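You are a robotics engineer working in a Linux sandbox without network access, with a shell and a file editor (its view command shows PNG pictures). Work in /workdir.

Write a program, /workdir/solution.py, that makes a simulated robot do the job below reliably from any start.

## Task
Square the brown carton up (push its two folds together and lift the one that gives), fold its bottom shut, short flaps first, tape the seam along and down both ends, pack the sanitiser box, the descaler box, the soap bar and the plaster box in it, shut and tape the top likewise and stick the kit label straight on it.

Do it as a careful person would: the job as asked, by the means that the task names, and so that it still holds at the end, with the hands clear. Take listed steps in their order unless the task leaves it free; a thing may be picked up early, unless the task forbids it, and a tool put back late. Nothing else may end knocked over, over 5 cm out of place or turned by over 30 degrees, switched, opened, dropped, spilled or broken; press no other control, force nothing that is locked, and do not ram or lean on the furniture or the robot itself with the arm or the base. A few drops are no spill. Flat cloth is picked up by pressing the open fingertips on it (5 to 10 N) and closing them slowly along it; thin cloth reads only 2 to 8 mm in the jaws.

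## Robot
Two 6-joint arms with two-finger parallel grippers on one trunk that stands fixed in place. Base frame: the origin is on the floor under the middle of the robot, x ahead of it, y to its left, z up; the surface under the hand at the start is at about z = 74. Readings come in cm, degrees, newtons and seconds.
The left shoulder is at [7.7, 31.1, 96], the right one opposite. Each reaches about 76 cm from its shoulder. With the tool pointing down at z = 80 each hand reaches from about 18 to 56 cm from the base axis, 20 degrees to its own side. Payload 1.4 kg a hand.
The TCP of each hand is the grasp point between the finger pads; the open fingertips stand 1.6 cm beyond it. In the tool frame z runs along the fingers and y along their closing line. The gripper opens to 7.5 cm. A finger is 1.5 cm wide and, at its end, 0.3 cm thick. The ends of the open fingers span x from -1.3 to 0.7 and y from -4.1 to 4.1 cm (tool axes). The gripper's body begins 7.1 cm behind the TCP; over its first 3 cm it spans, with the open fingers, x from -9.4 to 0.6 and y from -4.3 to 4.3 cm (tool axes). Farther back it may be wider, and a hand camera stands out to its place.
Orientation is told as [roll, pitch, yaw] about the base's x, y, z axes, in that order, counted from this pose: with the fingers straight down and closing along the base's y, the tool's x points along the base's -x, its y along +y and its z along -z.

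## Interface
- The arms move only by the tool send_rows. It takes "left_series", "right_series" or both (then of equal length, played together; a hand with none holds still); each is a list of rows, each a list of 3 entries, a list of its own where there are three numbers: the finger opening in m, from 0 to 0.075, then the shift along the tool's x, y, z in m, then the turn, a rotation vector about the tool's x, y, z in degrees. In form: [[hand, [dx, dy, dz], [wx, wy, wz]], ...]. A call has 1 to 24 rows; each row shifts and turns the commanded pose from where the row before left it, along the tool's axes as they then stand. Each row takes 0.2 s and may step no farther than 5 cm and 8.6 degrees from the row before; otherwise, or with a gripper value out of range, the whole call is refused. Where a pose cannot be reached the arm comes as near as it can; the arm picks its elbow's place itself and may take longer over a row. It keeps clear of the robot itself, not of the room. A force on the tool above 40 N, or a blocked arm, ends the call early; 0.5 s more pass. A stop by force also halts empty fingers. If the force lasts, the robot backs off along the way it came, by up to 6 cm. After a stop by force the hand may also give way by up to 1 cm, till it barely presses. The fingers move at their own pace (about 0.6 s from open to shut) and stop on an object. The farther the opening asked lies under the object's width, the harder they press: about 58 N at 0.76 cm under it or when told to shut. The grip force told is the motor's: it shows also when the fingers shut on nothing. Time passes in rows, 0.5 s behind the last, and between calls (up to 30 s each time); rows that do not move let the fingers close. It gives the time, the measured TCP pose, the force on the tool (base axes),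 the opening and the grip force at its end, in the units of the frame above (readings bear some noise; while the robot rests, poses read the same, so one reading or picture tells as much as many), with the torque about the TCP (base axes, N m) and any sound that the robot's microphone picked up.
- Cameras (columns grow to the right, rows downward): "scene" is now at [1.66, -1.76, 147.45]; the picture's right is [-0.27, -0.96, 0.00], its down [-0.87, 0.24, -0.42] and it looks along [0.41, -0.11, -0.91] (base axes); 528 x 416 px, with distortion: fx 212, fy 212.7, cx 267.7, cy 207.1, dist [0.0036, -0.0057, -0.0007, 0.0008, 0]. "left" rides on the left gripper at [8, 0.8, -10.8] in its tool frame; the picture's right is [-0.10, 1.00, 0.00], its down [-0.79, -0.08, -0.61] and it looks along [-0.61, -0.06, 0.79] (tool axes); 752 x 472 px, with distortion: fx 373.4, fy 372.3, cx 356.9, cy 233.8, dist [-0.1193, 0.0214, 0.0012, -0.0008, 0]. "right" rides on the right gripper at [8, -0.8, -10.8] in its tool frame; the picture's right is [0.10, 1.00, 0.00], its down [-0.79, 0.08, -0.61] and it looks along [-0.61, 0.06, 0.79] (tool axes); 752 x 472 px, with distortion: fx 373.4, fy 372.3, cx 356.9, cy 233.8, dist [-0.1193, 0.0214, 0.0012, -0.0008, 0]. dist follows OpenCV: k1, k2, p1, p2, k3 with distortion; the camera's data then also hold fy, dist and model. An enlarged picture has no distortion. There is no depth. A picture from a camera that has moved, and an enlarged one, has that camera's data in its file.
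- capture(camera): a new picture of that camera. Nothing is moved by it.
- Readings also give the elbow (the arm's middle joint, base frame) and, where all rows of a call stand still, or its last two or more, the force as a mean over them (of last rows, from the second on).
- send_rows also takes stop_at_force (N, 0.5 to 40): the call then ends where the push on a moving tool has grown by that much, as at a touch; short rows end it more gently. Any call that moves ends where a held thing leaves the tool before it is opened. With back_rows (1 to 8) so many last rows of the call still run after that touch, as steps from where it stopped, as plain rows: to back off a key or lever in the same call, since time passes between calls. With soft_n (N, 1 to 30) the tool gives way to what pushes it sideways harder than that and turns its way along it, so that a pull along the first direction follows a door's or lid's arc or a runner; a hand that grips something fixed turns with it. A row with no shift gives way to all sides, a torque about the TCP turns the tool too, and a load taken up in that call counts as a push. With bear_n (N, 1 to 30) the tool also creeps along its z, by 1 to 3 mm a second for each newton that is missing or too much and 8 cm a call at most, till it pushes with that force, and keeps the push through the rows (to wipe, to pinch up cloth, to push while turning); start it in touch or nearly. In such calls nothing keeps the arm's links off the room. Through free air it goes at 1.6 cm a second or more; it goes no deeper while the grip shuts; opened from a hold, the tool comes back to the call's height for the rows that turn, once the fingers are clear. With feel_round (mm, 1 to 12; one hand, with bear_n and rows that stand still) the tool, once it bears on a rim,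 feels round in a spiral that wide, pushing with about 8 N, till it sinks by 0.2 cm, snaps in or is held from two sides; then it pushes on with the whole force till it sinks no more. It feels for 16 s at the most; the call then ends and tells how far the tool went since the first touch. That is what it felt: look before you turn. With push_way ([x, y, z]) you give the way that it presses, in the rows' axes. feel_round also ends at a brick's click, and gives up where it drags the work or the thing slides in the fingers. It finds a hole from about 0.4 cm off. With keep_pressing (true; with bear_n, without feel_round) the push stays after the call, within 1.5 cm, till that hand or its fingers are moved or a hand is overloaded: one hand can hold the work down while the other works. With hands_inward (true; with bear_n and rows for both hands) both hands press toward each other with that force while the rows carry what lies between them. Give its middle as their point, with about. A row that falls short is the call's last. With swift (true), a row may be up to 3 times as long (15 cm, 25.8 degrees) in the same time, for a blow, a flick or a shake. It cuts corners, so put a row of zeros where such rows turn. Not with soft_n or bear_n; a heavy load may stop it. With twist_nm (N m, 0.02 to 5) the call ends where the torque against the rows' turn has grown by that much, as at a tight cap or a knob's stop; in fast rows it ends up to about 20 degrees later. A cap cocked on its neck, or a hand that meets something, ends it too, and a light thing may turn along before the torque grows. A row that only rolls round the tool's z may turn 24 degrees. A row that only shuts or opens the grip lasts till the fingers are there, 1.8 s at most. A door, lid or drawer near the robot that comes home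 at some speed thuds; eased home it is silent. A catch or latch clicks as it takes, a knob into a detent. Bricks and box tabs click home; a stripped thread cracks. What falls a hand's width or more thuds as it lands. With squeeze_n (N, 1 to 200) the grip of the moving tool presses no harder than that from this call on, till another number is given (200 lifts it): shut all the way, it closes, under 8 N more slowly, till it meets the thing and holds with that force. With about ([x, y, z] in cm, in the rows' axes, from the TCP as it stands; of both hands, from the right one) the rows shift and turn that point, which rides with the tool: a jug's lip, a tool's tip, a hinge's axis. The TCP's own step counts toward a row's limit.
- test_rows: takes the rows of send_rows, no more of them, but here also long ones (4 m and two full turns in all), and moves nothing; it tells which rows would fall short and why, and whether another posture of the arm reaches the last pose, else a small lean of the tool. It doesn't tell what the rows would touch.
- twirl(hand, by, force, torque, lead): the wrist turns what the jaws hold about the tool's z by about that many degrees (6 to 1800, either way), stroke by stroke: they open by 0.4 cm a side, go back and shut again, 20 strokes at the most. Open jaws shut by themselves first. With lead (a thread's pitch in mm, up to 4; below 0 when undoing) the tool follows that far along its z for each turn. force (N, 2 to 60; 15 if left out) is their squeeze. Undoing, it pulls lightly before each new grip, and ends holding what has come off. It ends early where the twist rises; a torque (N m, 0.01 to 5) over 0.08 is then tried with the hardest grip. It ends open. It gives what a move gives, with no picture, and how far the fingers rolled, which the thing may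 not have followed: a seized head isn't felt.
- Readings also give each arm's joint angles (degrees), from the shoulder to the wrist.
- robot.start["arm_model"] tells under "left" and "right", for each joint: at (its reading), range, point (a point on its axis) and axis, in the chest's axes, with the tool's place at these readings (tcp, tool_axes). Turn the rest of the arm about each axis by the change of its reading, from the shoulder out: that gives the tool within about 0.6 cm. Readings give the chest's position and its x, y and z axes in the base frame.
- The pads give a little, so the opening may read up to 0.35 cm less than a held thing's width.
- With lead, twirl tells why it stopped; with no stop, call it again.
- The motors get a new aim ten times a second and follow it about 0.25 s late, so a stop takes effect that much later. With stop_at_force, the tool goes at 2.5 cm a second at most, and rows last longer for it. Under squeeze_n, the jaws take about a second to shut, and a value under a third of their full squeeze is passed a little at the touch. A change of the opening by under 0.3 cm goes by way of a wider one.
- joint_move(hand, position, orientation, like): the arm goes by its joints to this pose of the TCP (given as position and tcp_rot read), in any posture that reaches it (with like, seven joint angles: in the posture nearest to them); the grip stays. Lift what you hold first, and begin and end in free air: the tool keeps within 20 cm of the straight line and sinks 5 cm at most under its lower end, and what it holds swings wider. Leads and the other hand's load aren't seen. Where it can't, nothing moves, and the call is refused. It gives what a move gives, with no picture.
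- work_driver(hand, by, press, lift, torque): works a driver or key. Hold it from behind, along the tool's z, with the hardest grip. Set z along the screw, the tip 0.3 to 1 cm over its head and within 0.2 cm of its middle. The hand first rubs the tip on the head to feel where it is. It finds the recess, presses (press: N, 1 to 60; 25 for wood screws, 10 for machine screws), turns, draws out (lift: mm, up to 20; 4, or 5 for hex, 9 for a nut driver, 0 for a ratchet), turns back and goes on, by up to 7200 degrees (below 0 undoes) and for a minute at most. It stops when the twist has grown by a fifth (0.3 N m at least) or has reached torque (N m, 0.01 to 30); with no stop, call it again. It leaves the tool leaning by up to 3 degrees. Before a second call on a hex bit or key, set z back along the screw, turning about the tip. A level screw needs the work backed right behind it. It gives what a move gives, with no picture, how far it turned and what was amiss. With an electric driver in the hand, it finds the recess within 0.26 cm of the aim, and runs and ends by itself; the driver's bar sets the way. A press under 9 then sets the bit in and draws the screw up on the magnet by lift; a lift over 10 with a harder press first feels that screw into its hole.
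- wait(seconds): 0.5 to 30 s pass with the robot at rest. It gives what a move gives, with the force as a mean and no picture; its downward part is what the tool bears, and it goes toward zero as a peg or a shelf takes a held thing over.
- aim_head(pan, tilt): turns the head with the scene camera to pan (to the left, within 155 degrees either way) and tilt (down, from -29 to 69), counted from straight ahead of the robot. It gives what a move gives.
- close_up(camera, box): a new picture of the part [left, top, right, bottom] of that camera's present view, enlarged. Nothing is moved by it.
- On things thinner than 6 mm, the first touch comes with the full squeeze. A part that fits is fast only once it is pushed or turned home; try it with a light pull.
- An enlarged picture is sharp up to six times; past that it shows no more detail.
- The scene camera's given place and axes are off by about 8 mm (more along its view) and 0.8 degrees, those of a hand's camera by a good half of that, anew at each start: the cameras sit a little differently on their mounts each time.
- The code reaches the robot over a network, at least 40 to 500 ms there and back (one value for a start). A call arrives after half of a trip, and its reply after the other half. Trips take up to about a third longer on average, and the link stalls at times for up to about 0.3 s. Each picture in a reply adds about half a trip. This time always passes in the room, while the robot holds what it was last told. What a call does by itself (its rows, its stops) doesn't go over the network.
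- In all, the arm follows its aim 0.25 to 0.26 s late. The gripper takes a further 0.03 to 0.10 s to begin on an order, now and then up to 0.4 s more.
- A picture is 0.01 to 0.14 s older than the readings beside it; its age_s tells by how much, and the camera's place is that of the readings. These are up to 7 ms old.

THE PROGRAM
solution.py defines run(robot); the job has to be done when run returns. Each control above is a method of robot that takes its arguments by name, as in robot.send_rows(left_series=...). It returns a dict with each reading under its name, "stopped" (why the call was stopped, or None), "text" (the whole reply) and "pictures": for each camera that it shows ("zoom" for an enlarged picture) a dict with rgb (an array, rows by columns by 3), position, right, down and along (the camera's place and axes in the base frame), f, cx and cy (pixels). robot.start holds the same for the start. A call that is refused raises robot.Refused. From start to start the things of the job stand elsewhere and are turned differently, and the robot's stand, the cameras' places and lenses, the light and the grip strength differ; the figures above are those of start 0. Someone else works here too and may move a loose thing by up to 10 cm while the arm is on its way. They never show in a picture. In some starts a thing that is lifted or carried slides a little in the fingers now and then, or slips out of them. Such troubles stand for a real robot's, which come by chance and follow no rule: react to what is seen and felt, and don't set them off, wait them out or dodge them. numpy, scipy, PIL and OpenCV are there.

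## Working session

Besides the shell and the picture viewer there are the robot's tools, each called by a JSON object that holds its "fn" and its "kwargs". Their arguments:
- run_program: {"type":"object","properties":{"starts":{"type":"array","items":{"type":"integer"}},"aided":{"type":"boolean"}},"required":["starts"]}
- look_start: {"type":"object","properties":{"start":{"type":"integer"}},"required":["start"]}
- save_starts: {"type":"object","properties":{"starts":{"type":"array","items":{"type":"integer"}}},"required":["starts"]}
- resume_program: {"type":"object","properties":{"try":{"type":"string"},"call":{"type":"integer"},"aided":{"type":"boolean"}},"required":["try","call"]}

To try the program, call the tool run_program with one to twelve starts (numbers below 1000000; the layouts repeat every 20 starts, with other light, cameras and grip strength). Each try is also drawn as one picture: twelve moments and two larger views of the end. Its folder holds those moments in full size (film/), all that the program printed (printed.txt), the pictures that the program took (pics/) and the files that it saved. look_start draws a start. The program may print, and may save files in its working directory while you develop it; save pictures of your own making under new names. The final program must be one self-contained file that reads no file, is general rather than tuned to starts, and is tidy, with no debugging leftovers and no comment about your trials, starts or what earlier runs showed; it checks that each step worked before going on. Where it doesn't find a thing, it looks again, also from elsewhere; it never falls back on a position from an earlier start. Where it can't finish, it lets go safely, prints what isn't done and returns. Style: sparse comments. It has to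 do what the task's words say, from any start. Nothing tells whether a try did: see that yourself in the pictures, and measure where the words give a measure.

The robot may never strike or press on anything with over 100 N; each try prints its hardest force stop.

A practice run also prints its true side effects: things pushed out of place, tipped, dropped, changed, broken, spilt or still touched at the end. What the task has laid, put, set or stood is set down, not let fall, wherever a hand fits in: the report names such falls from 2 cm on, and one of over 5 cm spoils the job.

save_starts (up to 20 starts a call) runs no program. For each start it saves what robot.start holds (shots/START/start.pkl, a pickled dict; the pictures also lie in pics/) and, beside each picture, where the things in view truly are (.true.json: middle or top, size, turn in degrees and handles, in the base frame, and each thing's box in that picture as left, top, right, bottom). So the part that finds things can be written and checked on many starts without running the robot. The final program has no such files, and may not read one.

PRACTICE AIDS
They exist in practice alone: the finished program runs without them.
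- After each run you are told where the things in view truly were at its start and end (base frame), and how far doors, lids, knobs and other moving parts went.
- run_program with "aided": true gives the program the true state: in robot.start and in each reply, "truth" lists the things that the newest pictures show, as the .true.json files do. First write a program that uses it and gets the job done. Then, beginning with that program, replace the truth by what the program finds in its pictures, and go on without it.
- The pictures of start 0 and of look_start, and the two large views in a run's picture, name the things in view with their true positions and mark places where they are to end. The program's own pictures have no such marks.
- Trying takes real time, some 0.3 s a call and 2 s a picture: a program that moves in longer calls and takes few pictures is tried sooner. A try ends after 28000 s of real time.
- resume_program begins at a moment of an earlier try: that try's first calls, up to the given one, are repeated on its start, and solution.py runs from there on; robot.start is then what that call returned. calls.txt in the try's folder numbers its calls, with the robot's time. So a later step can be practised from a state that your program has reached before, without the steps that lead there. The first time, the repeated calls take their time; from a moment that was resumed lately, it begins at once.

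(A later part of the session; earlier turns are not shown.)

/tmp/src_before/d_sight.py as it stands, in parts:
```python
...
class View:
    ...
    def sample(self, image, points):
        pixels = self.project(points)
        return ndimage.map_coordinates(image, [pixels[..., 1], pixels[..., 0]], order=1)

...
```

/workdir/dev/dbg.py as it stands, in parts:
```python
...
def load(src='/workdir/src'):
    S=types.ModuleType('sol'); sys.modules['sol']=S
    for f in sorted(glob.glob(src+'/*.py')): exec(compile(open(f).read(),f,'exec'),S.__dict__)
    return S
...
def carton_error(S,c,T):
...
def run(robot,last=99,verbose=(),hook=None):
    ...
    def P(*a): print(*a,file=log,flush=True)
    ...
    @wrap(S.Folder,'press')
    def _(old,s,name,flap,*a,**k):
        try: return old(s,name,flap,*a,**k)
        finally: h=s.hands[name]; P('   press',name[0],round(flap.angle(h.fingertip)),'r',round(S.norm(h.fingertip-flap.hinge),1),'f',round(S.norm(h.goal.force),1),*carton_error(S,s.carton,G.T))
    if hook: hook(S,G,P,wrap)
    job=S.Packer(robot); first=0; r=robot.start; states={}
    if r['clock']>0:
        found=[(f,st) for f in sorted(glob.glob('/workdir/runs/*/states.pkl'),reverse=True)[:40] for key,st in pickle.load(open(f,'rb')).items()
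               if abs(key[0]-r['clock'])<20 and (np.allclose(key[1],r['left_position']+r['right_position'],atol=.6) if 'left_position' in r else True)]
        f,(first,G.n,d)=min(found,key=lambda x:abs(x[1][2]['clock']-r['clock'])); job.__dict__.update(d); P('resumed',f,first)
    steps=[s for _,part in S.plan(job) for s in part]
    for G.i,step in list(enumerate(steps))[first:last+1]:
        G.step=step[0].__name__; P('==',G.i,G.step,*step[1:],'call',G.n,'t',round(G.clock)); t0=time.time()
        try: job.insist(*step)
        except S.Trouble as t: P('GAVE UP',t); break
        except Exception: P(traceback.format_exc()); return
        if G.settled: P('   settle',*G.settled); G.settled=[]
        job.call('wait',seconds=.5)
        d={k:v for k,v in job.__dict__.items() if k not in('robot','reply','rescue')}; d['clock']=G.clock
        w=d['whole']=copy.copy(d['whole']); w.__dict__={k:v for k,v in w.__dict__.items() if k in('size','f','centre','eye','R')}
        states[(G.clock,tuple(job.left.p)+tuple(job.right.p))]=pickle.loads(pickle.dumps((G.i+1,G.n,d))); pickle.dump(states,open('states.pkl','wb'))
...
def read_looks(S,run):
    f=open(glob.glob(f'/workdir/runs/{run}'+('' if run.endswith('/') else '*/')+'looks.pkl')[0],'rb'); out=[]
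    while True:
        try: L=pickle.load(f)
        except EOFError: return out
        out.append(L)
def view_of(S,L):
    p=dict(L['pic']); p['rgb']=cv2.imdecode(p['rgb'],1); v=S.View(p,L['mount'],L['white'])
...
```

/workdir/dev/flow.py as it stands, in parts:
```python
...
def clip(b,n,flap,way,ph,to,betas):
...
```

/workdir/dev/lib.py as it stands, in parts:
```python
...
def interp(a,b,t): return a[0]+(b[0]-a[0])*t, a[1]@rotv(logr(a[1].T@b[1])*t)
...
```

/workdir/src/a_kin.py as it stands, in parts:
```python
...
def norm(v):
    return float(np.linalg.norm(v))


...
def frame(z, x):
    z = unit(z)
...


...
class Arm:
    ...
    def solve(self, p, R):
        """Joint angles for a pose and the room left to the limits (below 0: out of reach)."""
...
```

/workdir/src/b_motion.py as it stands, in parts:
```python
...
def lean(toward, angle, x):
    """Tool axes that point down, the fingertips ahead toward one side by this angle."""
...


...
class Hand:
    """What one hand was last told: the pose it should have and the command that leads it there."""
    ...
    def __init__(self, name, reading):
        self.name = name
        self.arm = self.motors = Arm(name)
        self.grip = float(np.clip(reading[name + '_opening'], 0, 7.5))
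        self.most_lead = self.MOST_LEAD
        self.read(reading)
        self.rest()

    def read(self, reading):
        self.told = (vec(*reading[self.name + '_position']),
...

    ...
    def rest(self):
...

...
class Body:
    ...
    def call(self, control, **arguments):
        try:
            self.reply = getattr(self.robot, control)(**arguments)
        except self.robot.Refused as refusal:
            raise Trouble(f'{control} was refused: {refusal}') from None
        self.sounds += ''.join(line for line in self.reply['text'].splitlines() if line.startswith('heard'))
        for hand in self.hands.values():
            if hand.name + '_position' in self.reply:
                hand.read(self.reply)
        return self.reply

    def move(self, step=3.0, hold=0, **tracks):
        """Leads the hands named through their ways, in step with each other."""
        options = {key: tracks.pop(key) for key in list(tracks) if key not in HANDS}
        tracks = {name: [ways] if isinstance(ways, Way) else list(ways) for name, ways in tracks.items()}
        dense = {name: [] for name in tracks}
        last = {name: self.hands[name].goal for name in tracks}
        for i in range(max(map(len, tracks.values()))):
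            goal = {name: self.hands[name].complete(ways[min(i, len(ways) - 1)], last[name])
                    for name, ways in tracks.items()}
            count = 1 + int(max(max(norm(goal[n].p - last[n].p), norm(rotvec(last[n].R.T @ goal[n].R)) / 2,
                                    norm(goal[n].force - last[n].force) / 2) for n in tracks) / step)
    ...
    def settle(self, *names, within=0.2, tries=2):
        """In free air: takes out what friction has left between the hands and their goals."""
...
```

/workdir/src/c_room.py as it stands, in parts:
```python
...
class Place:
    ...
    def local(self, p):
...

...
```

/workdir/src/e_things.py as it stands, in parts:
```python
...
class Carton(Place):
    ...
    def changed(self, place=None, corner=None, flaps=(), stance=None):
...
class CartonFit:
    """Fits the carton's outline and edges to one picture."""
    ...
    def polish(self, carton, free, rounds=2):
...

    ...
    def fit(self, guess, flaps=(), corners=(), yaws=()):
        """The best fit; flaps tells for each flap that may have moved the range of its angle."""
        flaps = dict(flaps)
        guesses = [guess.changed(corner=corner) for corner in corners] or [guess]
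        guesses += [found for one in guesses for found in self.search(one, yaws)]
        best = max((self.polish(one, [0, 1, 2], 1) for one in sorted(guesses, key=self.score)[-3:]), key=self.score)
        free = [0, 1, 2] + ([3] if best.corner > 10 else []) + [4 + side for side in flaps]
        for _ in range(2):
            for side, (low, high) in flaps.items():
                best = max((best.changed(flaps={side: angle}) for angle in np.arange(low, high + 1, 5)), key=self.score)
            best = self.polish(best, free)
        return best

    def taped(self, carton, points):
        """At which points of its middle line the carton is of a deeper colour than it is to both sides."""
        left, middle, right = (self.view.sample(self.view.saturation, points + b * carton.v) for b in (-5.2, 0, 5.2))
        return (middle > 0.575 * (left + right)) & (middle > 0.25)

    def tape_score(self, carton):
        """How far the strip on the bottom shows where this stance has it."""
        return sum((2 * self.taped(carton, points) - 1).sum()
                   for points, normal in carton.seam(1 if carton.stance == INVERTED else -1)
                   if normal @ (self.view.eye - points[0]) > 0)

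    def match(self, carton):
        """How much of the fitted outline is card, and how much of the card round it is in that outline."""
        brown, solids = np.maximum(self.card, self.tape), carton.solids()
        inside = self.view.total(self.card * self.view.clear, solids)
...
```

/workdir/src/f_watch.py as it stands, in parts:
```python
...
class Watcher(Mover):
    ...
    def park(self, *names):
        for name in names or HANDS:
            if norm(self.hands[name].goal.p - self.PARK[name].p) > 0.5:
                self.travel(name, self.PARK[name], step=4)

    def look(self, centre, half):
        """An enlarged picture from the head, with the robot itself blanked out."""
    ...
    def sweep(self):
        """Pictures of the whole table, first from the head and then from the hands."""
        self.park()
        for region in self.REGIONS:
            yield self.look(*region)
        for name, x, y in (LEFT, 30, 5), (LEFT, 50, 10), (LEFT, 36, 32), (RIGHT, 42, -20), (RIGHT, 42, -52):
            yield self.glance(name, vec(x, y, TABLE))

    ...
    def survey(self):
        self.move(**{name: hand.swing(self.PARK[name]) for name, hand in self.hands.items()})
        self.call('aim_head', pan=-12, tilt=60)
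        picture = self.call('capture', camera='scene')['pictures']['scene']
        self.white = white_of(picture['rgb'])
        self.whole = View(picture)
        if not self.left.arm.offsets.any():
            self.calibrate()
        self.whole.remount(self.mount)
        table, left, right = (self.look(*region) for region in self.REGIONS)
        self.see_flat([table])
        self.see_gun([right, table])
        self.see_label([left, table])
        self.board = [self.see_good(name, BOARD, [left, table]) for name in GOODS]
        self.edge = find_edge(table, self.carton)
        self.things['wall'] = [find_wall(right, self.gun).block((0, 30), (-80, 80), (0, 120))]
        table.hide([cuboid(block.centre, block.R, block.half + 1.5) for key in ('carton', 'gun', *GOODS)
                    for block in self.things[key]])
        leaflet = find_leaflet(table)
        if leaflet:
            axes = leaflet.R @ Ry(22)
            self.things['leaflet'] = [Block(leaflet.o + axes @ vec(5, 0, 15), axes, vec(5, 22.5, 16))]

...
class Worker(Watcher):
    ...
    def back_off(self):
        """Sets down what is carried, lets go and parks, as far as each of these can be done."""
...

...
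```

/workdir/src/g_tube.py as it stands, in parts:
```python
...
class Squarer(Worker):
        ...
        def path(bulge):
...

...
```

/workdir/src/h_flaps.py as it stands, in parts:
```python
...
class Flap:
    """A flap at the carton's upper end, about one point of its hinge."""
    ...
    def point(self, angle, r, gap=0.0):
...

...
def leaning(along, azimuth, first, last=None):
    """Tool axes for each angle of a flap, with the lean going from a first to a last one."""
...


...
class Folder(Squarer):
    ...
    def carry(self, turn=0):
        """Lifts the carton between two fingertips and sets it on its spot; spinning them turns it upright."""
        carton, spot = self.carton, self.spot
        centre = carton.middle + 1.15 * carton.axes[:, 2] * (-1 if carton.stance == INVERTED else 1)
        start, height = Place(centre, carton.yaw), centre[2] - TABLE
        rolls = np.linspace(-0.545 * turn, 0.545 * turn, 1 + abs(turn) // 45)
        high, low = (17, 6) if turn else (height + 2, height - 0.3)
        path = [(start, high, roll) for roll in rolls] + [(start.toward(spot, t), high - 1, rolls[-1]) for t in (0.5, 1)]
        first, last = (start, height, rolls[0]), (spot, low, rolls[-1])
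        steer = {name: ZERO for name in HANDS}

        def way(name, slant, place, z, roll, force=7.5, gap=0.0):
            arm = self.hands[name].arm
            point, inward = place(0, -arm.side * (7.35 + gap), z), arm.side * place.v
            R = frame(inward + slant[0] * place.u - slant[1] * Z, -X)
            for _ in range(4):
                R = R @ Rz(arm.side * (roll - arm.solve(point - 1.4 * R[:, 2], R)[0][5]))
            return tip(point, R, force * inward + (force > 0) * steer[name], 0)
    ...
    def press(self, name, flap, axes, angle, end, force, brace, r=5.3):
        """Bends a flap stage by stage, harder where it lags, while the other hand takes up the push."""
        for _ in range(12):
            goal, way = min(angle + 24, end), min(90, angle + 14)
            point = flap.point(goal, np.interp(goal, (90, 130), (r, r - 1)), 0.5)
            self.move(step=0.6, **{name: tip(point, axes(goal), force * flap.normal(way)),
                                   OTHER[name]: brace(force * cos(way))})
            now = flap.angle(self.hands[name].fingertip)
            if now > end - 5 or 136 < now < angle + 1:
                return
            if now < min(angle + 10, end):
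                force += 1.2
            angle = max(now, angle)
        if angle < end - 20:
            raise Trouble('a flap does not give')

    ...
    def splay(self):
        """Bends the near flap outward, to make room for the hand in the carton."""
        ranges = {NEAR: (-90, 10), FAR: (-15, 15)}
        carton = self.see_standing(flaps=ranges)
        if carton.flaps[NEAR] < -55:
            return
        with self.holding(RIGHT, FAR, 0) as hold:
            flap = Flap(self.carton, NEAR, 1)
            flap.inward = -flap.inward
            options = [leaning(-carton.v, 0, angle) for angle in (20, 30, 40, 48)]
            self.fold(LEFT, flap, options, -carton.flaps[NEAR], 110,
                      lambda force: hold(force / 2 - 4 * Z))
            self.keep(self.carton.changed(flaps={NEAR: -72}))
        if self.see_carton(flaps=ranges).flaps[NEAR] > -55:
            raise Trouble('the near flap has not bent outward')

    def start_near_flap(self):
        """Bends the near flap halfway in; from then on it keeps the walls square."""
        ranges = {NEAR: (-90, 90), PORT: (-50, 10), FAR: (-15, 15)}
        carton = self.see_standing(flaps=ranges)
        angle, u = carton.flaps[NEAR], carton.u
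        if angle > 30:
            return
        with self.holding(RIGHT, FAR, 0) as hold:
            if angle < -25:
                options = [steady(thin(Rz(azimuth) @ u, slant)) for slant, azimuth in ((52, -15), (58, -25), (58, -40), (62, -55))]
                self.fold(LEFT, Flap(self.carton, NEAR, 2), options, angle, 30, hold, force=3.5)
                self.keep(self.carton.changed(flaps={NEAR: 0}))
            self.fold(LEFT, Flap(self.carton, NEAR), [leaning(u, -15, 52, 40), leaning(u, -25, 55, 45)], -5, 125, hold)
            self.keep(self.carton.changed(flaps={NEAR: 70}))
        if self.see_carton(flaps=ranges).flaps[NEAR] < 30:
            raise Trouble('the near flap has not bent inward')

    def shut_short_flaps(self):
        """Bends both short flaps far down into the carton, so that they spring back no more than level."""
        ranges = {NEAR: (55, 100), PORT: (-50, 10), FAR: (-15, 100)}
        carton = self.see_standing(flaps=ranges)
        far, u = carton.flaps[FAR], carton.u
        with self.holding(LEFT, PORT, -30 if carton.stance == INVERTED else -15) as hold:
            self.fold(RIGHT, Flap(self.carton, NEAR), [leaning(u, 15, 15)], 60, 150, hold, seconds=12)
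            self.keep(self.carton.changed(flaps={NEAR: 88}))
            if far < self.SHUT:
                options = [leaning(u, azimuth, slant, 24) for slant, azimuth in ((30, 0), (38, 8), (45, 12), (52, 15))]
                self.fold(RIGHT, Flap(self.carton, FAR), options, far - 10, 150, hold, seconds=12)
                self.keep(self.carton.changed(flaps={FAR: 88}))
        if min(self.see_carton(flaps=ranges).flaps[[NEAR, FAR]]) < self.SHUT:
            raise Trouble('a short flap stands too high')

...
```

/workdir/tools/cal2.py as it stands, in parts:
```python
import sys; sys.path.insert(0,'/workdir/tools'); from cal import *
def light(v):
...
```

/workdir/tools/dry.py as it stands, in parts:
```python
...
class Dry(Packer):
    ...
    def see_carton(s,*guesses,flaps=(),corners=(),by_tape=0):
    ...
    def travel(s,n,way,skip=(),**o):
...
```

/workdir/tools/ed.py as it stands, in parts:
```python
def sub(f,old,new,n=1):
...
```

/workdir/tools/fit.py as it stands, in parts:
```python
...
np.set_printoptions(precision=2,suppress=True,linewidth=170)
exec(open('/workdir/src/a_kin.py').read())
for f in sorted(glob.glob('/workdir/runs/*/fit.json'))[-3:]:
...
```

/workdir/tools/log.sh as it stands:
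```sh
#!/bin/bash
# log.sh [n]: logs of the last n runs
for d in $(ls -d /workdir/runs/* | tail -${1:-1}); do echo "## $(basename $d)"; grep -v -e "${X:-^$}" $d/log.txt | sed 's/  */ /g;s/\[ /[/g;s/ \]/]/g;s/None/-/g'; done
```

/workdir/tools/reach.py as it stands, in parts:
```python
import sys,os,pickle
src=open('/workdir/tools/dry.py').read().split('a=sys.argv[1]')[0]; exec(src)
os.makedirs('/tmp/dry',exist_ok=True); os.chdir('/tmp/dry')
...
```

View /workdir/runs/108_start6/film.png

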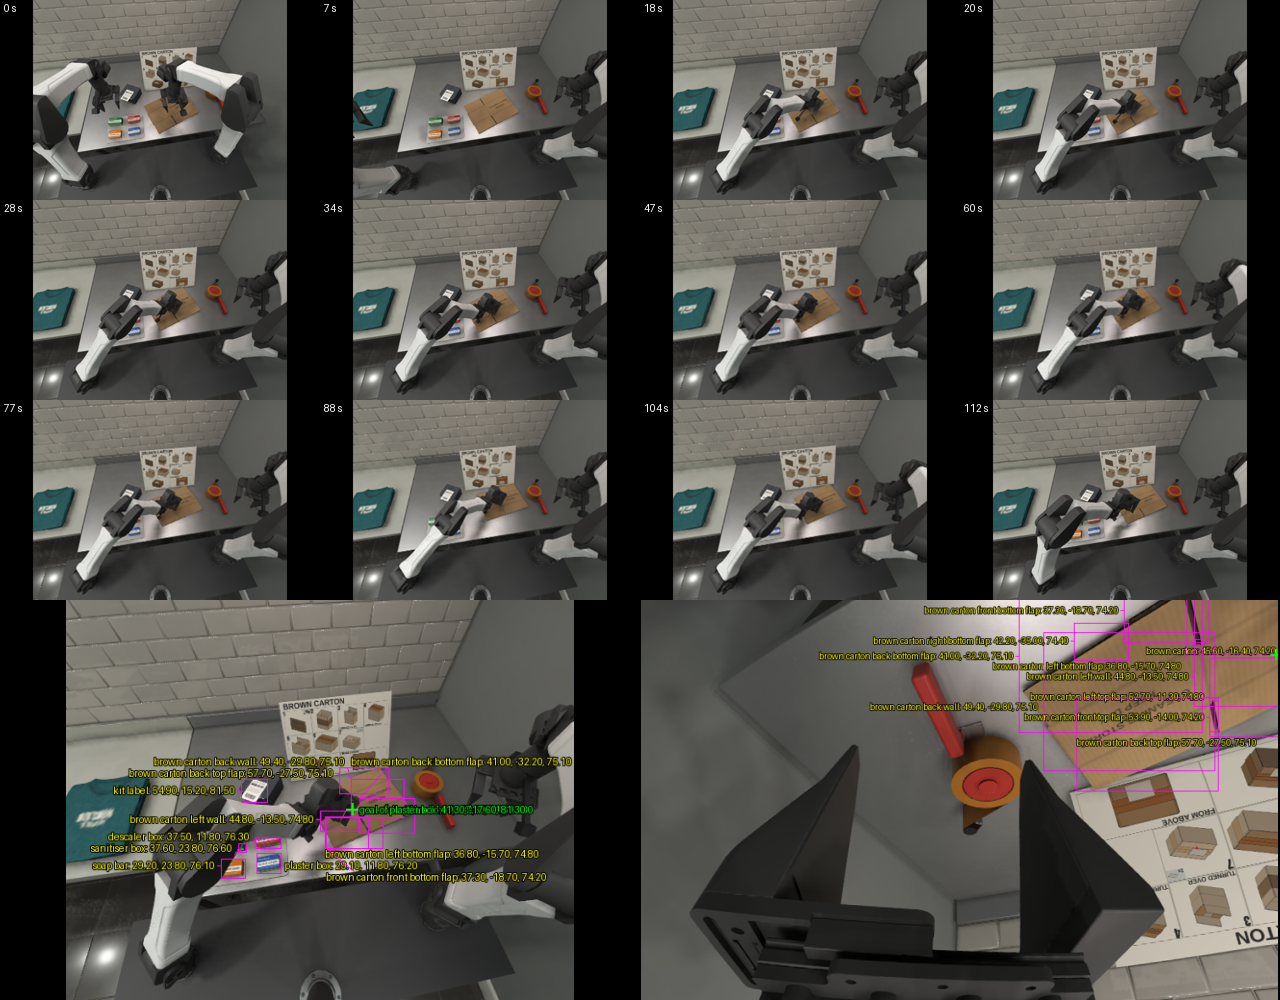

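```bash
cd /workdir
cat > /tmp/r.py <<'E'
import sys; sys.path.insert(0,'/workdir/dev')
import dbg,cv2,numpy as np
S=dbg.load(); globals().update({k:v for k,v in S.__dict__.items() if not k.startswith('__')})
for run in '107_start0/','107_start3/','107_start6/','107_start10/':
    Ls=dbg.read_looks(S,run); out=[]
    for L,N in zip(Ls,Ls[1:]):
        c=N['carton']
        if L['by'] not in('see_carton',) or c.stance not in(INVERTED,UPRIGHT): continue
        F=dbg.carton_error(S,c,L['T'])[3]; v=dbg.view_of(S,L); f=Flap(c,NEAR)
        A=np.arange(-100,56,1.); bs=np.arange(-5.5,5.5,.09)[:,None]
        R=[]
        for a in A:
            p=f.point(a,FLAP)+bs*f.along; l=v.sample(v.light,p); R.append(np.median(abs(l[3:]-l[:-3])))
        R=np.array(R); k=R.argmax(); sec=R[abs(A-A[k])>12].max()
        out.append(f'{F[0]}:{A[k]:.0f}({100*R[k]:.0f},{100*sec:.0f})')
    print(run,*out)
E
python /tmp/r.py
```

```text
107_start0/ 0:0(35,6) 0:-1(34,5) 0:1(37,4) 0:0(44,4) 93:23(4,3) 93:25(4,3) 83:25(6,2) 83:25(7,3) 82:26(7,3) 82:26(7,3) 85:-19(4,3) 85:24(4,3) 88:-19(6,2) 88:-20(6,2) 88:-18(6,2) 88:-17(5,3)
107_start3/ 0:-1(47,7) 0:0(41,6) 0:1(59,5) 0:1(54,9) 82:31(10,3) 82:31(9,3) 82:29(10,3) 82:29(9,3) 85:29(6,4) 85:26(4,4) 88:-18(7,3) 88:-20(7,2) 88:-19(7,4) 90:-40(2,2) 90:-22(3,2) 0:-2(47,7) 0:0(35,8) -35:-37(48,9) -35:-37(57,9) -31:-33(53,9) -31:-33(56,11)
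107_start6/ 0:-2(35,5) 0:-1(37,6) 0:-2(33,4) 0:-1(34,4) 82:29(6,2) 82:28(6,3) 82:27(5,3) 82:28(6,2) 85:28(5,3) 85:25(4,3) 88:-18(6,2) 88:-16(6,2) 90:-100(4,3) 90:-26(4,3) 0:-2(30,7) 0:-3(35,7) 0:-3(32,5) -34:-36(35,6) -34:-35(36,6) -39:-41(31,5) -39:-42(49,6)
107_start10/ 0:0(46,6) 0:-2(47,6) 0:-1(33,4) 0:-2(46,4) 82:27(7,3) 82:28(6,3) 81:27(6,3) 81:27(7,3) 85:25(4,3) 85:24(4,3) 87:-15(6,2) 87:-19(6,2) 90:-98(4,3) 90:-98(3,2) 90:-79(3,2) 1:-1(37,6) 1:1(33,4) 1:2(46,5) 1:0(43,6) -43:-45(49,8) -43:-45(50,8)
```

```bash
cd /workdir; cat > /tmp/e.py <<'E'
from ed import *
sub('a_kin.py' if 0 else 'b_motion.py','''        self.most_lead = self.MOST_LEAD
        self.read(reading)
        self.rest()
''','''        self.most_lead = self.MOST_LEAD
        self.read(reading)
        self.rest()
        self.adrift = False
''') if 0 else None
E
cat tools/ed.py; grep -n "class Hand" src/*.py
```

```text
def sub(f,old,new,n=1):
    f='/workdir/src/'+f+'.py' if '/' not in f else f
    s=open(f).read(); assert s.count(old)==n,(f,old,s.count(old)); open(f,'w').write(s.replace(old,new))
def span(f,a,b,new):
    f='/workdir/src/'+f+'.py' if '/' not in f else f
    s=open(f).read(); i=s.index(a); j=s.index(b,i) if b else len(s); open(f,'w').write(s[:i]+new+s[j:])
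src/b_motion.py:21:class Hand:
```

```bash
cd /workdir; cat > /tmp/e.py <<'E'
from ed import *
sub('b_motion','''        self.read(reading)
        self.rest()

    def read(self, reading):
''','''        self.read(reading)
        self.rest()
        self.adrift = True

    def read(self, reading):
        self.joints = reading[self.name + '_joint angles']
''')
sub('b_motion','''                for hand in self.hands.values():
                    hand.rest()
                return False
        return True
''','''                for hand in self.hands.values():
                    hand.rest()
                    hand.adrift = True
                return False
        return True

    def align(self, name):
        """A stop leaves the command only roughly known; a move by the joints, in free air, sets it anew."""
        hand = self.hands[name]
        if hand.adrift:
            p, R = hand.command
            angles = Rotation.from_matrix(R @ DOWN).as_euler('xyz', degrees=True)
            self.call('joint_move', hand=name, position=p.tolist(), orientation=angles.tolist(), like=hand.joints)
            hand.adrift = False
''')
sub('f_watch','''                self.travel(name, self.PARK[name], step=4)
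''','''                self.travel(name, self.PARK[name], step=4)
            self.align(name)
''')
sub('f_watch','''        self.call('aim_head', pan=-12, tilt=60)
''','''        self.park()
        self.call('aim_head', pan=-12, tilt=60)
''')
sub('e_things','''        free = [0, 1, 2] + ([3] if best.corner > 10 else []) + [4 + side for side in flaps]
        for _ in range(2):
            for side, (low, high) in flaps.items():
                best = max((best.changed(flaps={side: angle}) for angle in np.arange(low, high + 1, 5)), key=self.score)
            best = self.polish(best, free)
        return best
''','''        for _ in range(2):
            free = [0, 1, 2] + [3] * int(best.corner > 10)
            for side, (low, high) in flaps.items():
                cut = self.cut_edge(best) if side == NEAR else None
                if cut is None:
                    angles = np.arange(max(low, 55) if side == NEAR else low, high + 1, 2.5)
                    free += [4 + side] * (side != NEAR)
                best = max((best.changed(flaps={side: angle}) for angle in (angles if cut is None else [cut])),
                           key=self.score)
            best = self.polish(best, free)
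        return best

    def cut_edge(self, carton):
        """The near flap's angle by the flutes in its cut edge, which show unless it is bent well inward."""
        flap, angles = Flap(carton, NEAR), np.arange(-100, 45)
        lines = np.array([flap.point(angle, FLAP) for angle in angles])[:, None] + np.outer(np.arange(-5.5, 5.5, 0.09), flap.along)
        light = self.view.sample(self.view.light, lines)
        ripple = np.median(abs(light[:, 3:] - light[:, :-3]), axis=1) * self.view.sample(self.card, lines).mean(axis=1)
        return angles[ripple.argmax()] if ripple.max() > 0.13 else None
''')
sub('h_flaps',"ranges = {NEAR: (-90, 10), FAR: (-15, 15)}","ranges = {NEAR: (-100, 100), FAR: (-15, 15)}")
sub('h_flaps',"ranges = {NEAR: (-90, 90), PORT: (-50, 10), FAR: (-15, 15)}","ranges = {NEAR: (-100, 100), PORT: (-50, 10), FAR: (-15, 15)}")
sub('h_flaps',"ranges = {NEAR: (55, 100), PORT","ranges = {NEAR: (-100, 100), PORT")
sub('h_flaps',"options = [leaning(-carton.v, 0, angle) for angle in (20, 30, 40, 48)]",
 "options = [leaning(-carton.v, azimuth, first, last) for last in (20, 28, 35)\n                       for azimuth, first in ((10, 30), (20, 38), (30, 45))]")
sub('h_flaps','''        for _ in range(12):
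            goal, way = min(angle + 24, end), min(90, angle + 14)
            point = flap.point(goal, np.interp(goal, (90, 130), (r, r - 1)), 0.5)
''','''        steer = 0.0
        for _ in range(12):
            goal, way = min(angle + 24, end), min(90, angle + 14)
            point = flap.point(goal, np.interp(goal, (90, 130), (r, r - 1)), 0.5) + steer * flap.along
''')
sub('h_flaps','''            if now < min(angle + 10, end):
''','''            steer = np.clip(0.7 * steer - 0.6 * (self.hands[name].fingertip - flap.hinge) @ flap.along, -2, 2)
            if now < min(angle + 10, end):
''')
sub('h_flaps',"high, low = (17, 6) if turn","high, low = (18.5, 6) if turn")
sub('h_flaps',"roll, force=7.5, gap=0.0","roll, force=5.0, gap=0.0")
sub('/workdir/dev/dbg.py',"f,(first,G.n,d)=min(found,key=lambda x:abs(x[1][2]['clock']-r['clock'])); job.__dict__.update(d); P('resumed',f,first)",
 "f,(first,G.n,d)=min(found,key=lambda x:abs(x[1][2]['clock']-r['clock'])); job.__dict__.update(d); P('resumed',f,first)\n        for h in job.hands.values(): h.adrift=True; h.joints=r[h.name+'_joint angles']\n    if callable(last): last=last(first)\n    G.first=first")
sub('/workdir/dev/dbg.py',"'r',round(S.norm(h.fingertip-flap.hinge),1),","'r',round(S.norm(np.cross(h.fingertip-flap.hinge,flap.along)),1),'side',round((h.fingertip-flap.hinge)@flap.along,1),'lean',round(np.degrees(np.arccos(-h.R[2,2]))),")
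E
PYTHONPATH=tools python /tmp/e.py; sed -n 1,200p tools/dry.py
cat > /tmp/r.py <<'E'
import sys; sys.path.insert(0,'/workdir/dev')
import dbg,cv2,numpy as np,time
S=dbg.load(); globals().update({k:v for k,v in S.__dict__.items() if not k.startswith('__')})
for run in '107_start0/','107_start6/':
    Ls=dbg.read_looks(S,run); out=[]
    for L,N in zip(Ls,Ls[1:]):
        c=N['carton']
        if L['by'] not in('see_carton',) or c.stance not in(INVERTED,UPRIGHT): continue
        F=dbg.carton_error(S,c,L['T'])[3]; v=dbg.view_of(S,L); t=time.time()
        f=CartonFit(v).fit(c,{NEAR:(-100,100)}); out.append(f'{F[0]}:{f.flaps[0]:.0f}')
    print(run,*out,time.time()-t)
E
python /tmp/r.py
```

```text
# dry.py starts... : runs the whole plan with ideal arms and true places; prints tight spots
import sys,pickle,os,json,glob,time,traceback,numpy as np
sys.path.insert(0,'/workdir/dev'); import dbg
S=dbg.load(); globals().update({k:v for k,v in S.__dict__.items() if not k.startswith('__')})
LAY=pickle.load(open('/workdir/dev/layouts.pkl','rb')); LAST=int(os.environ.get('LAST',99)); FIRST=int(os.environ.get('FIRST',0))
class Robot:
    Refused=RuntimeError
    def __init__(s,st): s.start=st
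    def send_rows(s,left_series=None,right_series=None,**k):
        for g,d,w in (left_series or [])+(right_series or []): assert norm(d)<=.05 and norm(w)<=8.6 and 0<=g<=.075,(g,d,w)
        return dict(text='',stopped=None)
    def __getattr__(s,n): return lambda **k:dict(text='')
points=Grasp.points
class Dry(Packer):
    def survey(s):
        T=s.T; s.move(**{n:h.swing(s.PARK[n]) for n,h in s.hands.items()})
        y=T['C']['yaw']; s.keep(Carton(LYING,(*(vec(*T['C']['centre'])+7.17*Rz(y)@X)[:2],y,3.5,0,0,0,0)))
        g=T['red tape gun']; s.keep_gun(Place(g['handles'][0],g['yaw'])); l=T['kit label']; s.label=Place(l['centre'],l['yaw']+90); s.see_label()
        s.board=[s.keep_good(Good(n,T[n]['centre'],T[n]['yaw'],BOARD)) for n in GOODS]
        L=LAY[s.k]; s.edge=Place(*L['edge']); s.things['wall']=[Place((60,s.gun.o[1]-27),-90).block((0,30),(-80,80),(0,120))]
        lf=Place(*L['leaflet']); ax=lf.R@Ry(22); s.things['leaflet']=[Block(lf.o+ax@vec(5,0,15),ax,vec(5,22.5,16))]
    def seek(s,what,find,half,last=None,views=()): return last
    def see_carton(s,*guesses,flaps=(),corners=(),by_tape=0):
        c=s.carton
        if s.stepname=='crack': c=c.changed(flaps={PORT:-25})
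        return s.keep(c)
    def refit(s,c,flaps=()): return s.keep(c)
    def confirm(s,*a): pass
    def grip_card(s,*n): s.move(hold=3,**{k:s.hands[k].goal._replace(grip=0) for k in n})
    def touch(s,n,way,force=6): s.move(**{n:raised(way,1.2)}); return True
    def confirm_carton(s): pass
    def sight_gun(s,grasp,*a): return grasp
    def packed(s,n): return n not in s.things
    def take_good(s,n,good,*g): s.width=good.size[1]; super().take_good(n,good,*g)
    def take_gun(s,*a): s.width=2.17; super().take_gun(*a)
    def travel(s,n,way,skip=(),**o):
        s.skip=skip; super().travel(n,way,skip,**o); s.skip=None
    def play(s,plans,**o):
        super().play(plans,**o); s.rows+=len(next(iter(plans.values())))
        for n,pl in plans.items():
            h=s.hands[n]; w=pl[-1][0]; h.p,h.R=w.p,w.R; h.q=h.arm.solve(w.p,w.R)[0]; h.opening=max(w.grip,s.width if w.grip==0 and (len(s.loads[n]) or any(f.name.startswith("take") for f in traceback.extract_stack(limit=5)) or h.opening>1 and sys._getframe(2).f_code.co_name.startswith(('take','go'))) else 0)
            if sys._getframe(2).f_code.co_name=='roll' and s.carton.local(points(TAPING,h,GUN_ROLLER))[0]<-11.5: h.p=h.p-Z
            qs,rooms=zip(*[h.arm.solve(e[0].p,e[0].R) for e in pl]); by=[f.name for f in traceback.extract_stack() if '/src/' in f.filename and f.name not in('move','go','play','insist','set_grip','both','roll')][-2:] or ['']
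            def note(what,v): key=(s.stepname,'/'.join(b for b in by if b!=s.stepname),n[0],what); s.notes[key]=min(v,s.notes.get(key,99))
            if min(rooms)<1: note('room',min(rooms))
            keys=[k for k,b in s.things.items() for _ in b]+['arm']; g=s.clearance(n,qs,max(w.grip,h.opening))
            for k,v in zip(keys,g):
                trav=s.skip is not None and k not in s.skip
                if k=='stand' and v<0 or k=='arm' and v<-2.5 and len(plans)==1 or k not in('stand','arm') and v<((1.5 if k=='carton' else .5) if trav else -9 if k in('carton','table') or by[-1].startswith(('take','put','stick')) and k not in('wall','leaflet') else .3): note(k,v)
        return True
def make(k):
    s=Dry(Robot(pickle.load(open(f'/workdir/shots/{k}/start.pkl','rb')))); s.T,s.k,s.notes,s.skip,s.width,s.rows,s.stepname=LAY[k]['T'],k,{},None,0,0,''; return s
def one(k):
    s=make(k); t0=time.time(); slides=[]; miss=0
    rel=[]; pg=s.put_good; s.put_good=lambda n,g,*a:(rel.append(f'{n[0]}{a[1]}:{g.o[0]:.0f},{g.o[1]:.0f}'),pg(n,g,*a))
    sl=s.slide; s.slide=lambda g:(slides.append((g.o[:2].round().tolist(),g.yaw)),sl(g))
    for i,step in enumerate([x for _,p in plan(s) for x in p][:LAST+1]):
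        s.stepname=step[0].__name__
        if i==FIRST: s.notes={}
        try: step[0](*step[1:])
        except Trouble as t: print(k,'TROUBLE',i,s.stepname,t,[f.name for f in traceback.extract_tb(t.__traceback__)][1:-2]); break
    print(k,'spot',s.spot.o[:2],round(s.spot.yaw),'slides',len(slides),slides[:1],*rel,f'{time.time()-t0:.0f}s',*(['guessed',miss] if miss else []))
    if s.notes: print('    ','; '.join(f"{' '.join(filter(None,key))} {v:.1f}" for key,v in s.notes.items()))
if __name__=='__main__':
    for k in sys.argv[1:]: one(int(k))
107_start0/ 0:0 0:-1 0:0 0:-2 93:92 93:92 83:85 83:85 82:82 82:82 85:82 85:85 88:82 88:82 88:82 88:78 0.41707873344421387
107_start6/ 0:-2 0:-2 0:-2 0:-3 82:82 82:82 82:80 82:80 85:85 85:85 88:82 88:82 90:78 90:78 0:-2 0:-3 0:-4 -34:-37 -34:-37 -39:-42 -39:-43 0.3426494598388672
```

```bash
cd /workdir; cat > dev/probe.py <<'E'
import numpy as np, dbg
def hook(S,G,P,wrap):
    __import__('hook').hook(S,G,P,wrap)
    globals().update({k:v for k,v in S.__dict__.items() if not k.startswith('__')})
    def after(s):
        if G.first!=10: return
        h=s.left
        def trial(tag,R,R0,a,b,grip,N=11,bear=0):
            s.park(); c=s.see_carton(flaps={PORT:(30,90),STARBOARD:(30,90)}); u=c.u
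            def f(z,F=ZERO,R=R): return tip(c(a,b,c.top+.15+z),R,F,grip)
            def st(): s.call('capture',camera='scene'); e=dbg.carton_error(S,c,G.T); return f'tip {c.local(h.fingertip)-(a,b,c.top)} lean {np.degrees(np.arccos(-h.R[2,2])):.0f} F {h.force@c.R} C {e[0][:2]} {e[1]:.0f} {e[3][1::2]}'
            try:
                P(tag,'room',[round(h.arm.solve(*w[:2])[1]) for w in (f(8,R=R0),f(3),f(0))])
                s.travel(LEFT,f(8,R=R0)); s.move(left=f(6,R=R0)); s.settle(LEFT); h.most_lead=6.9
                old=S.Hand.commands
                h.most_lead=10.6
                ways=[f(3,-3*Z),f(0,-N*Z)]
                s.move(left=ways,step=1,hold=2); P('  held',st())
                if bear:
                    r=s.call('send_rows',left_series=[[grip/100,[0,0,0],[0,0,0]]]*15,bear_n=bear,push_way=(h.command[1].T@-Z).tolist(),keep_pressing=True); P('  bear',st(),r['stopped'])
                    for x in s.hands.values(): x.adrift=True
                else:
                  for d in 1,-1:
                    s.move(left=f(0,-N*Z+d*7*u),step=.7,hold=2); P('  drag',d,st())
                s.move(left=[f(0),f(7,R=R0)],step=1.5)
            except Trouble as t: P('  ',t); s.back_off()
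        c=s.carton
        def op(ang,turn=-22): w=Rz(turn)@c.u; return lean(w,ang,-w)
        for ang in 35,41,47: trial(f'open {ang}',op(ang),op(47),-5,0,6)
        trial('open 35 bear',op(35),op(47),-5,0,6,8,20)
        for k,j,x in (.45,.4,-c.u),(.8,.5,-c.u),(.55,.55,c.v-c.u): 
            trial(f'shut {k} {j}',frame(j*c.u-k*c.v-Z,x),frame(.8*c.u-.8*c.v-Z,x),0,5,0)
    G.after=after
E
cat > solution.py <<'E'
import sys
sys.path.insert(0,'/workdir/dev')
import dbg
def run(robot): dbg.run(robot,lambda first:9 if first==10 else 20,['turn_over'],__import__('probe').hook)
E
python - <<'E'
import sys; sys.path.insert(0,'/workdir/tools')
from ed import *
sub('/workdir/tools/dry.py',"if sys._getframe(2).f_code.co_name=='roll' and","if any(f.name=='roll' for f in traceback.extract_stack(limit=6)) and")
E
python tools/dry.py 10
```

```text
10 spot [ 43. -18.] -25 slides 1 [([46.0, -14.0], -90.0)] l-10:43,5 l-10:43,5 l0:34,5 l0:34,5 14s
     crack travel r carton 1.1; start_near_flap fold/travel l stand -0.1
```

{"fn": "resume_program", "kwargs": {"try": "107_start0", "call": 287, "aided": true}}

```text
start 0: the program crashed; ended at 672 s after 0 calls; force stops 0; side effects: none; picture: runs/109_start0/film.png
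truly, at the start (base frame, cm): brown carton middle [42.5, -13.9, 74.2], turned -89.0 degrees; sanitiser box middle [44.4, 17.3, 76.6], turned -95.0 degrees; brown carton inside top [38.1, -14.0, 81.3], turned -89.0 degrees; descaler box middle [43.9, 5.3, 76.3], turned -90.0 degrees; soap bar middle [36.0, 17.7, 76.1], turned -95.0 degrees; plaster box middle [35.5, 5.7, 76.2], turned -90.0 degrees; kit label middle [56.8, 11.8, 81.5], turned -113.0 degrees; brown carton left bottom flap middle [34.2, -11.1, 74.8], turned to 0.0 degrees (shut 90.0, open 0.0); brown carton front bottom flap middle [33.9, -14.1, 74.2], turned to 0.0 degrees (shut 90.0, open 0.0); brown carton left wall middle [42.5, -10.9, 74.8], turned to 2.0 degrees (shut 90.0, open 0.0); brown carton back bottom flap middle [34.2, -28.1, 75.1], turned to 0.0 degrees (shut 90.0, open 0.0); brown carton back wall middle [42.8, -27.9, 75.1], turned to 178.0 degrees (shut 90.0, open 0.0); brown carton left top flap middle [50.7, -10.8, 74.8], turned to 0.0 degrees (shut 90.0, open 0.0); brown carton front top flap middle [51.2, -13.8, 74.2], turned to 0.0 degrees (shut 90.0, open 0.0); brown carton back top flap middle [51.4, -27.8, 75.1], turned to 0.0 degrees (shut 90.0, open 0.0); stores board middle [40.0, 11.5, 74.4], turned -93.0 degrees
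truly, at the end (base frame, cm): brown carton middle [41.4, -25.5, 86.1], turned -22.0 degrees; sanitiser box middle [44.4, 17.3, 76.6], turned -95.0 degrees; brown carton inside top [44.2, -18.8, 90.6], turned -22.0 degrees; descaler box middle [43.9, 5.3, 76.3], turned -90.0 degrees; soap bar middle [36.0, 17.7, 76.1], turned -95.0 degrees; plaster box middle [35.5, 5.7, 76.2], turned -90.0 degrees; kit label middle [56.8, 11.8, 81.5], turned -113.0 degrees; brown carton front bottom flap middle [42.5, -22.9, 93.4], turned to 51.3 degrees (shut 90.0, open 0.0); brown carton left bottom flap middle [38.1, -16.4, 91.0], turned to 87.6 degrees (shut 90.0, open 0.0); red tape gun middle [46.8, -57.0, 76.9], turned -20.0 degrees; brown carton front top flap middle [41.4, -25.5, 77.5], turned to -1.1 degrees (shut 90.0, open 0.0); brown carton left wall middle [34.9, -15.0, 86.1], turned to 88.9 degrees (shut 90.0, open 0.0); brown carton right bottom flap middle [50.4, -21.3, 91.0], turned to 87.5 degrees (shut 90.0, open 0.0); brown carton back bottom flap middle [46.1, -14.8, 93.5], turned to 49.7 degrees (shut 90.0, open 0.0); brown carton right wall middle [53.7, -22.7, 86.1], turned to 88.9 degrees (shut 90.0, open 0.0); brown carton left top flap middle [34.9, -15.0, 77.9], turned to 0.0 degrees (shut 90.0, open 0.0)
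truly, parts that move: brown carton left bottom flap turns from 90 (shut) to 0 (open) degrees: 0 at the start, -0.3 to 140 on the way, 87.6 at the end; brown carton front bottom flap turns from 90 (shut) to 0 (open) degrees: 0 at the start, -9.2 to 90.3 on the way, 51.3 at the end; brown carton left wall turns from 90 (shut) to 0 (open) degrees: 2 at the start, 2 to 135 on the way, 88.9 at the end; brown carton back bottom flap turns from 90 (shut) to 0 (open) degrees: 0 at the start, -40 to 90.3 on the way, 49.7 at the end; brown carton back wall turns from 90 (shut) to 0 (open) degrees: 178 at the start, 45 to 178 on the way, 91.1 at the end; brown carton left top flap turns from 90 (shut) to 0 (open) degrees: 0 at the start, 0 to 0 on the way, 0 at the end; brown carton front top flap turns from 90 (shut) to 0 (open) degrees: 0 at the start, -1.1 to 12.8 on the way, -1.1 at the end; brown carton back top flap turns from 90 (shut) to 0 (open) degrees: 0 at the start, -1.8 to 3.5 on the way, 1.7 at the end
Traceback (most recent call last):
  File "solution.py", line 4, in run
    def run(robot): dbg.run(robot,lambda first:9 if first==10 else 20,['turn_over'],__import__('probe').hook)
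                    ~~~~~~~^^^^^^^^^^^^^^^^^^^^^^^^^^^^^^^^^^^^^^^^^^^^^^^^^^^^^^^^^^^^^^^^^^^^^^^^^^^^^^^^^^
  File "/workdir/dev/dbg.py", line 85, in run
    f,(first,G.n,d)=min(found,key=lambda x:abs(x[1][2]['clock']-r['clock'])); job.__dict__.update(d); P('resumed',f,first)
                    ~~~^^^^^^^^^^^^^^^^^^^^^^^^^^^^^^^^^^^^^^^^^^^^^^^^^^^^^
ValueError: min() iterable argument is empty
```

{"fn": "resume_program", "kwargs": {"try": "107_start10", "call": 357, "aided": true}}

```text
start 10: the program crashed; ended at 788 s after 0 calls; force stops 0; side effects: none; picture: runs/110_start10/film.png
truly, at the start (base frame, cm): brown carton middle [40.0, -10.5, 74.2], turned -67.0 degrees; sanitiser box middle [41.8, 32.2, 76.6], turned -92.0 degrees; brown carton inside top [35.9, -12.2, 81.3], turned -67.0 degrees; descaler box middle [41.9, 20.2, 76.3], turned -87.0 degrees; soap bar middle [33.4, 32.2, 76.1], turned -92.0 degrees; plaster box middle [33.5, 20.2, 76.2], turned -87.0 degrees; kit label middle [53.1, 12.1, 81.5], turned -69.0 degrees; stores board middle [37.7, 26.2, 74.4], turned -89.0 degrees; brown carton left bottom flap middle [31.3, -10.9, 74.8], turned to 0.0 degrees (shut 90.0, open 0.0); label feeder middle [56.6, 13.4, 77.7], turned -69.0 degrees; brown carton front bottom flap middle [32.1, -13.9, 74.2], turned to 0.0 degrees (shut 90.0, open 0.0); brown carton left wall middle [38.8, -7.7, 74.8], turned to 2.0 degrees (shut 90.0, open 0.0); brown carton left top flap middle [46.4, -4.5, 74.8], turned to 0.0 degrees (shut 90.0, open 0.0); brown carton front top flap middle [48.0, -7.1, 74.2], turned to 0.0 degrees (shut 90.0, open 0.0); brown carton back bottom flap middle [37.6, -26.7, 75.1], turned to 0.0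 degrees (shut 90.0, open 0.0); brown carton back wall middle [45.5, -23.3, 75.1], turned to 178.0 degrees (shut 90.0, open 0.0)
truly, at the end (base frame, cm): brown carton middle [40.0, -25.3, 86.1], turned -16.0 degrees; sanitiser box middle [41.8, 32.2, 76.6], turned -92.0 degrees; brown carton inside top [41.9, -18.4, 90.6], turned -16.0 degrees; descaler box middle [41.9, 20.2, 76.3], turned -87.0 degrees; soap bar middle [33.4, 32.2, 76.1], turned -92.0 degrees; plaster box middle [33.5, 20.2, 76.2], turned -87.0 degrees; kit label middle [53.1, 12.1, 81.5], turned -69.0 degrees; red tape gun middle [40.2, -52.7, 76.9], turned 21.0 degrees; brown carton front bottom flap middle [41.0, -21.9, 91.2], turned to 90.2 degrees (shut 90.0, open 0.0); brown carton left bottom flap middle [35.6, -16.6, 90.8], turned to 90.0 degrees (shut 90.0, open 0.0); brown carton front top flap middle [40.0, -25.3, 77.5], turned to 0.6 degrees (shut 90.0, open 0.0); brown carton left wall middle [32.2, -15.6, 86.1], turned to 89.5 degrees (shut 90.0, open 0.0); stores board middle [37.7, 26.2, 74.4], turned -89.0 degrees; brown carton back bottom flap middle [43.0, -15.0, 91.2], turned to 90.3 degrees (shut 90.0, open 0.0); brown carton right wall middle [51.8, -21.2, 86.1], turned to 89.5 degrees (shut 90.0, open 0.0); brown carton left top flap middle [32.2, -15.6, 77.9], turned to 0.0 degrees (shut 90.0, open 0.0)
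truly, parts that move: brown carton left bottom flap turns from 90 (shut) to 0 (open) degrees: 0 at the start, 0 to 138.4 on the way, 90 at the end; brown carton front bottom flap turns from 90 (shut) to 0 (open) degrees: 0 at the start, -7.4 to 90.3 on the way, 90.2 at the end; brown carton left wall turns from 90 (shut) to 0 (open) degrees: 2 at the start, 2 to 135 on the way, 89.5 at the end; brown carton left top flap turns from 90 (shut) to 0 (open) degrees: 0 at the start, 0 to 0 on the way, 0 at the end; brown carton front top flap turns from 90 (shut) to 0 (open) degrees: 0 at the start, 0 to 14.2 on the way, 0.6 at the end; brown carton back bottom flap turns from 90 (shut) to 0 (open) degrees: 0 at the start, -52 to 90.3 on the way, 90.3 at the end; brown carton back wall turns from 90 (shut) to 0 (open) degrees: 178 at the start, 45 to 178 on the way, 90.5 at the end; brown carton back top flap turns from 90 (shut) to 0 (open) degrees: 0 at the start, -1.4 to 4.2 on the way, 2 at the end
Traceback (most recent call last):
  File "solution.py", line 4, in run
    def run(robot): dbg.run(robot,lambda first:9 if first==10 else 20,['turn_over'],__import__('probe').hook)
                    ~~~~~~~^^^^^^^^^^^^^^^^^^^^^^^^^^^^^^^^^^^^^^^^^^^^^^^^^^^^^^^^^^^^^^^^^^^^^^^^^^^^^^^^^^
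  File "/workdir/dev/dbg.py", line 85, in run
    f,(first,G.n,d)=min(found,key=lambda x:abs(x[1][2]['clock']-r['clock'])); job.__dict__.update(d); P('resumed',f,first)
                    ~~~^^^^^^^^^^^^^^^^^^^^^^^^^^^^^^^^^^^^^^^^^^^^^^^^^^^^^
ValueError: min() iterable argument is empty
```

```bash
cd /workdir; ls -ld --time-style=full-iso runs/109* runs/11*; X="box#\|bar#\|label#\|gun#" tools/log.sh 2 | cut -c1-200
```

```text
drwxr-xr-x 3 agent agent 4096 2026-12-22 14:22:15.471579184 +0000 runs/109_start0
drwxr-xr-x 3 agent agent 4096 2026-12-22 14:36:43.783540189 +0000 runs/110_start10
## 109_start0
## 110_start10
```

```bash
cd /workdir; python - <<'E'
import sys; sys.path.insert(0,'/workdir/tools')
from ed import *
sub('/workdir/dev/dbg.py',"r['left_position']+r['right_position'],atol=.6)","r['left_position']+r['right_position'],atol=4)")
sub('/workdir/dev/dbg.py',"key=lambda x:abs(x[1][2]['clock']-r['clock']))","key=lambda x:abs(x[1][2]['clock']-r['clock'])+3*sum(S.norm(h.told[0]-r[n+'_position']) for n,h in x[1][2]['hands'].items()))")
sys.path.insert(0,'/workdir/dev'); import dbg,pickle; S=dbg.load()
for f in '107_start0','107_start10':
    for k,v in pickle.load(open(f'/workdir/runs/{f}/states.pkl','rb')).items():
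        if v[0] in(10,11): print(f,k[0],v[:2],[round(x,1) for x in k[1]],[h.told[0] for h in v[2]['hands'].values()])
E
```

```text
107_start0 672.2 (10, 287) [np.float64(25.5), np.float64(47.0), np.float64(101.8), np.float64(25.6), np.float64(-47.2), np.float64(102.0)] [array([ 25.8,  46. , 101.5]), array([ 24.9, -47.4, 102.2])]
107_start10 616.0 (10, 280) [np.float64(25.6), np.float64(46.9), np.float64(102.1), np.float64(25.5), np.float64(-47.1), np.float64(101.9)] [array([ 25.4,  47.7, 102.5]), array([ 25.6, -46.9, 101.9])]
107_start10 788.1 (11, 357) [np.float64(25.3), np.float64(47.0), np.float64(102.0), np.float64(25.7), np.float64(-47.0), np.float64(102.0)] [array([ 25.1,  47.8, 102.3]), array([ 25.7, -46.8, 101.9])]
```

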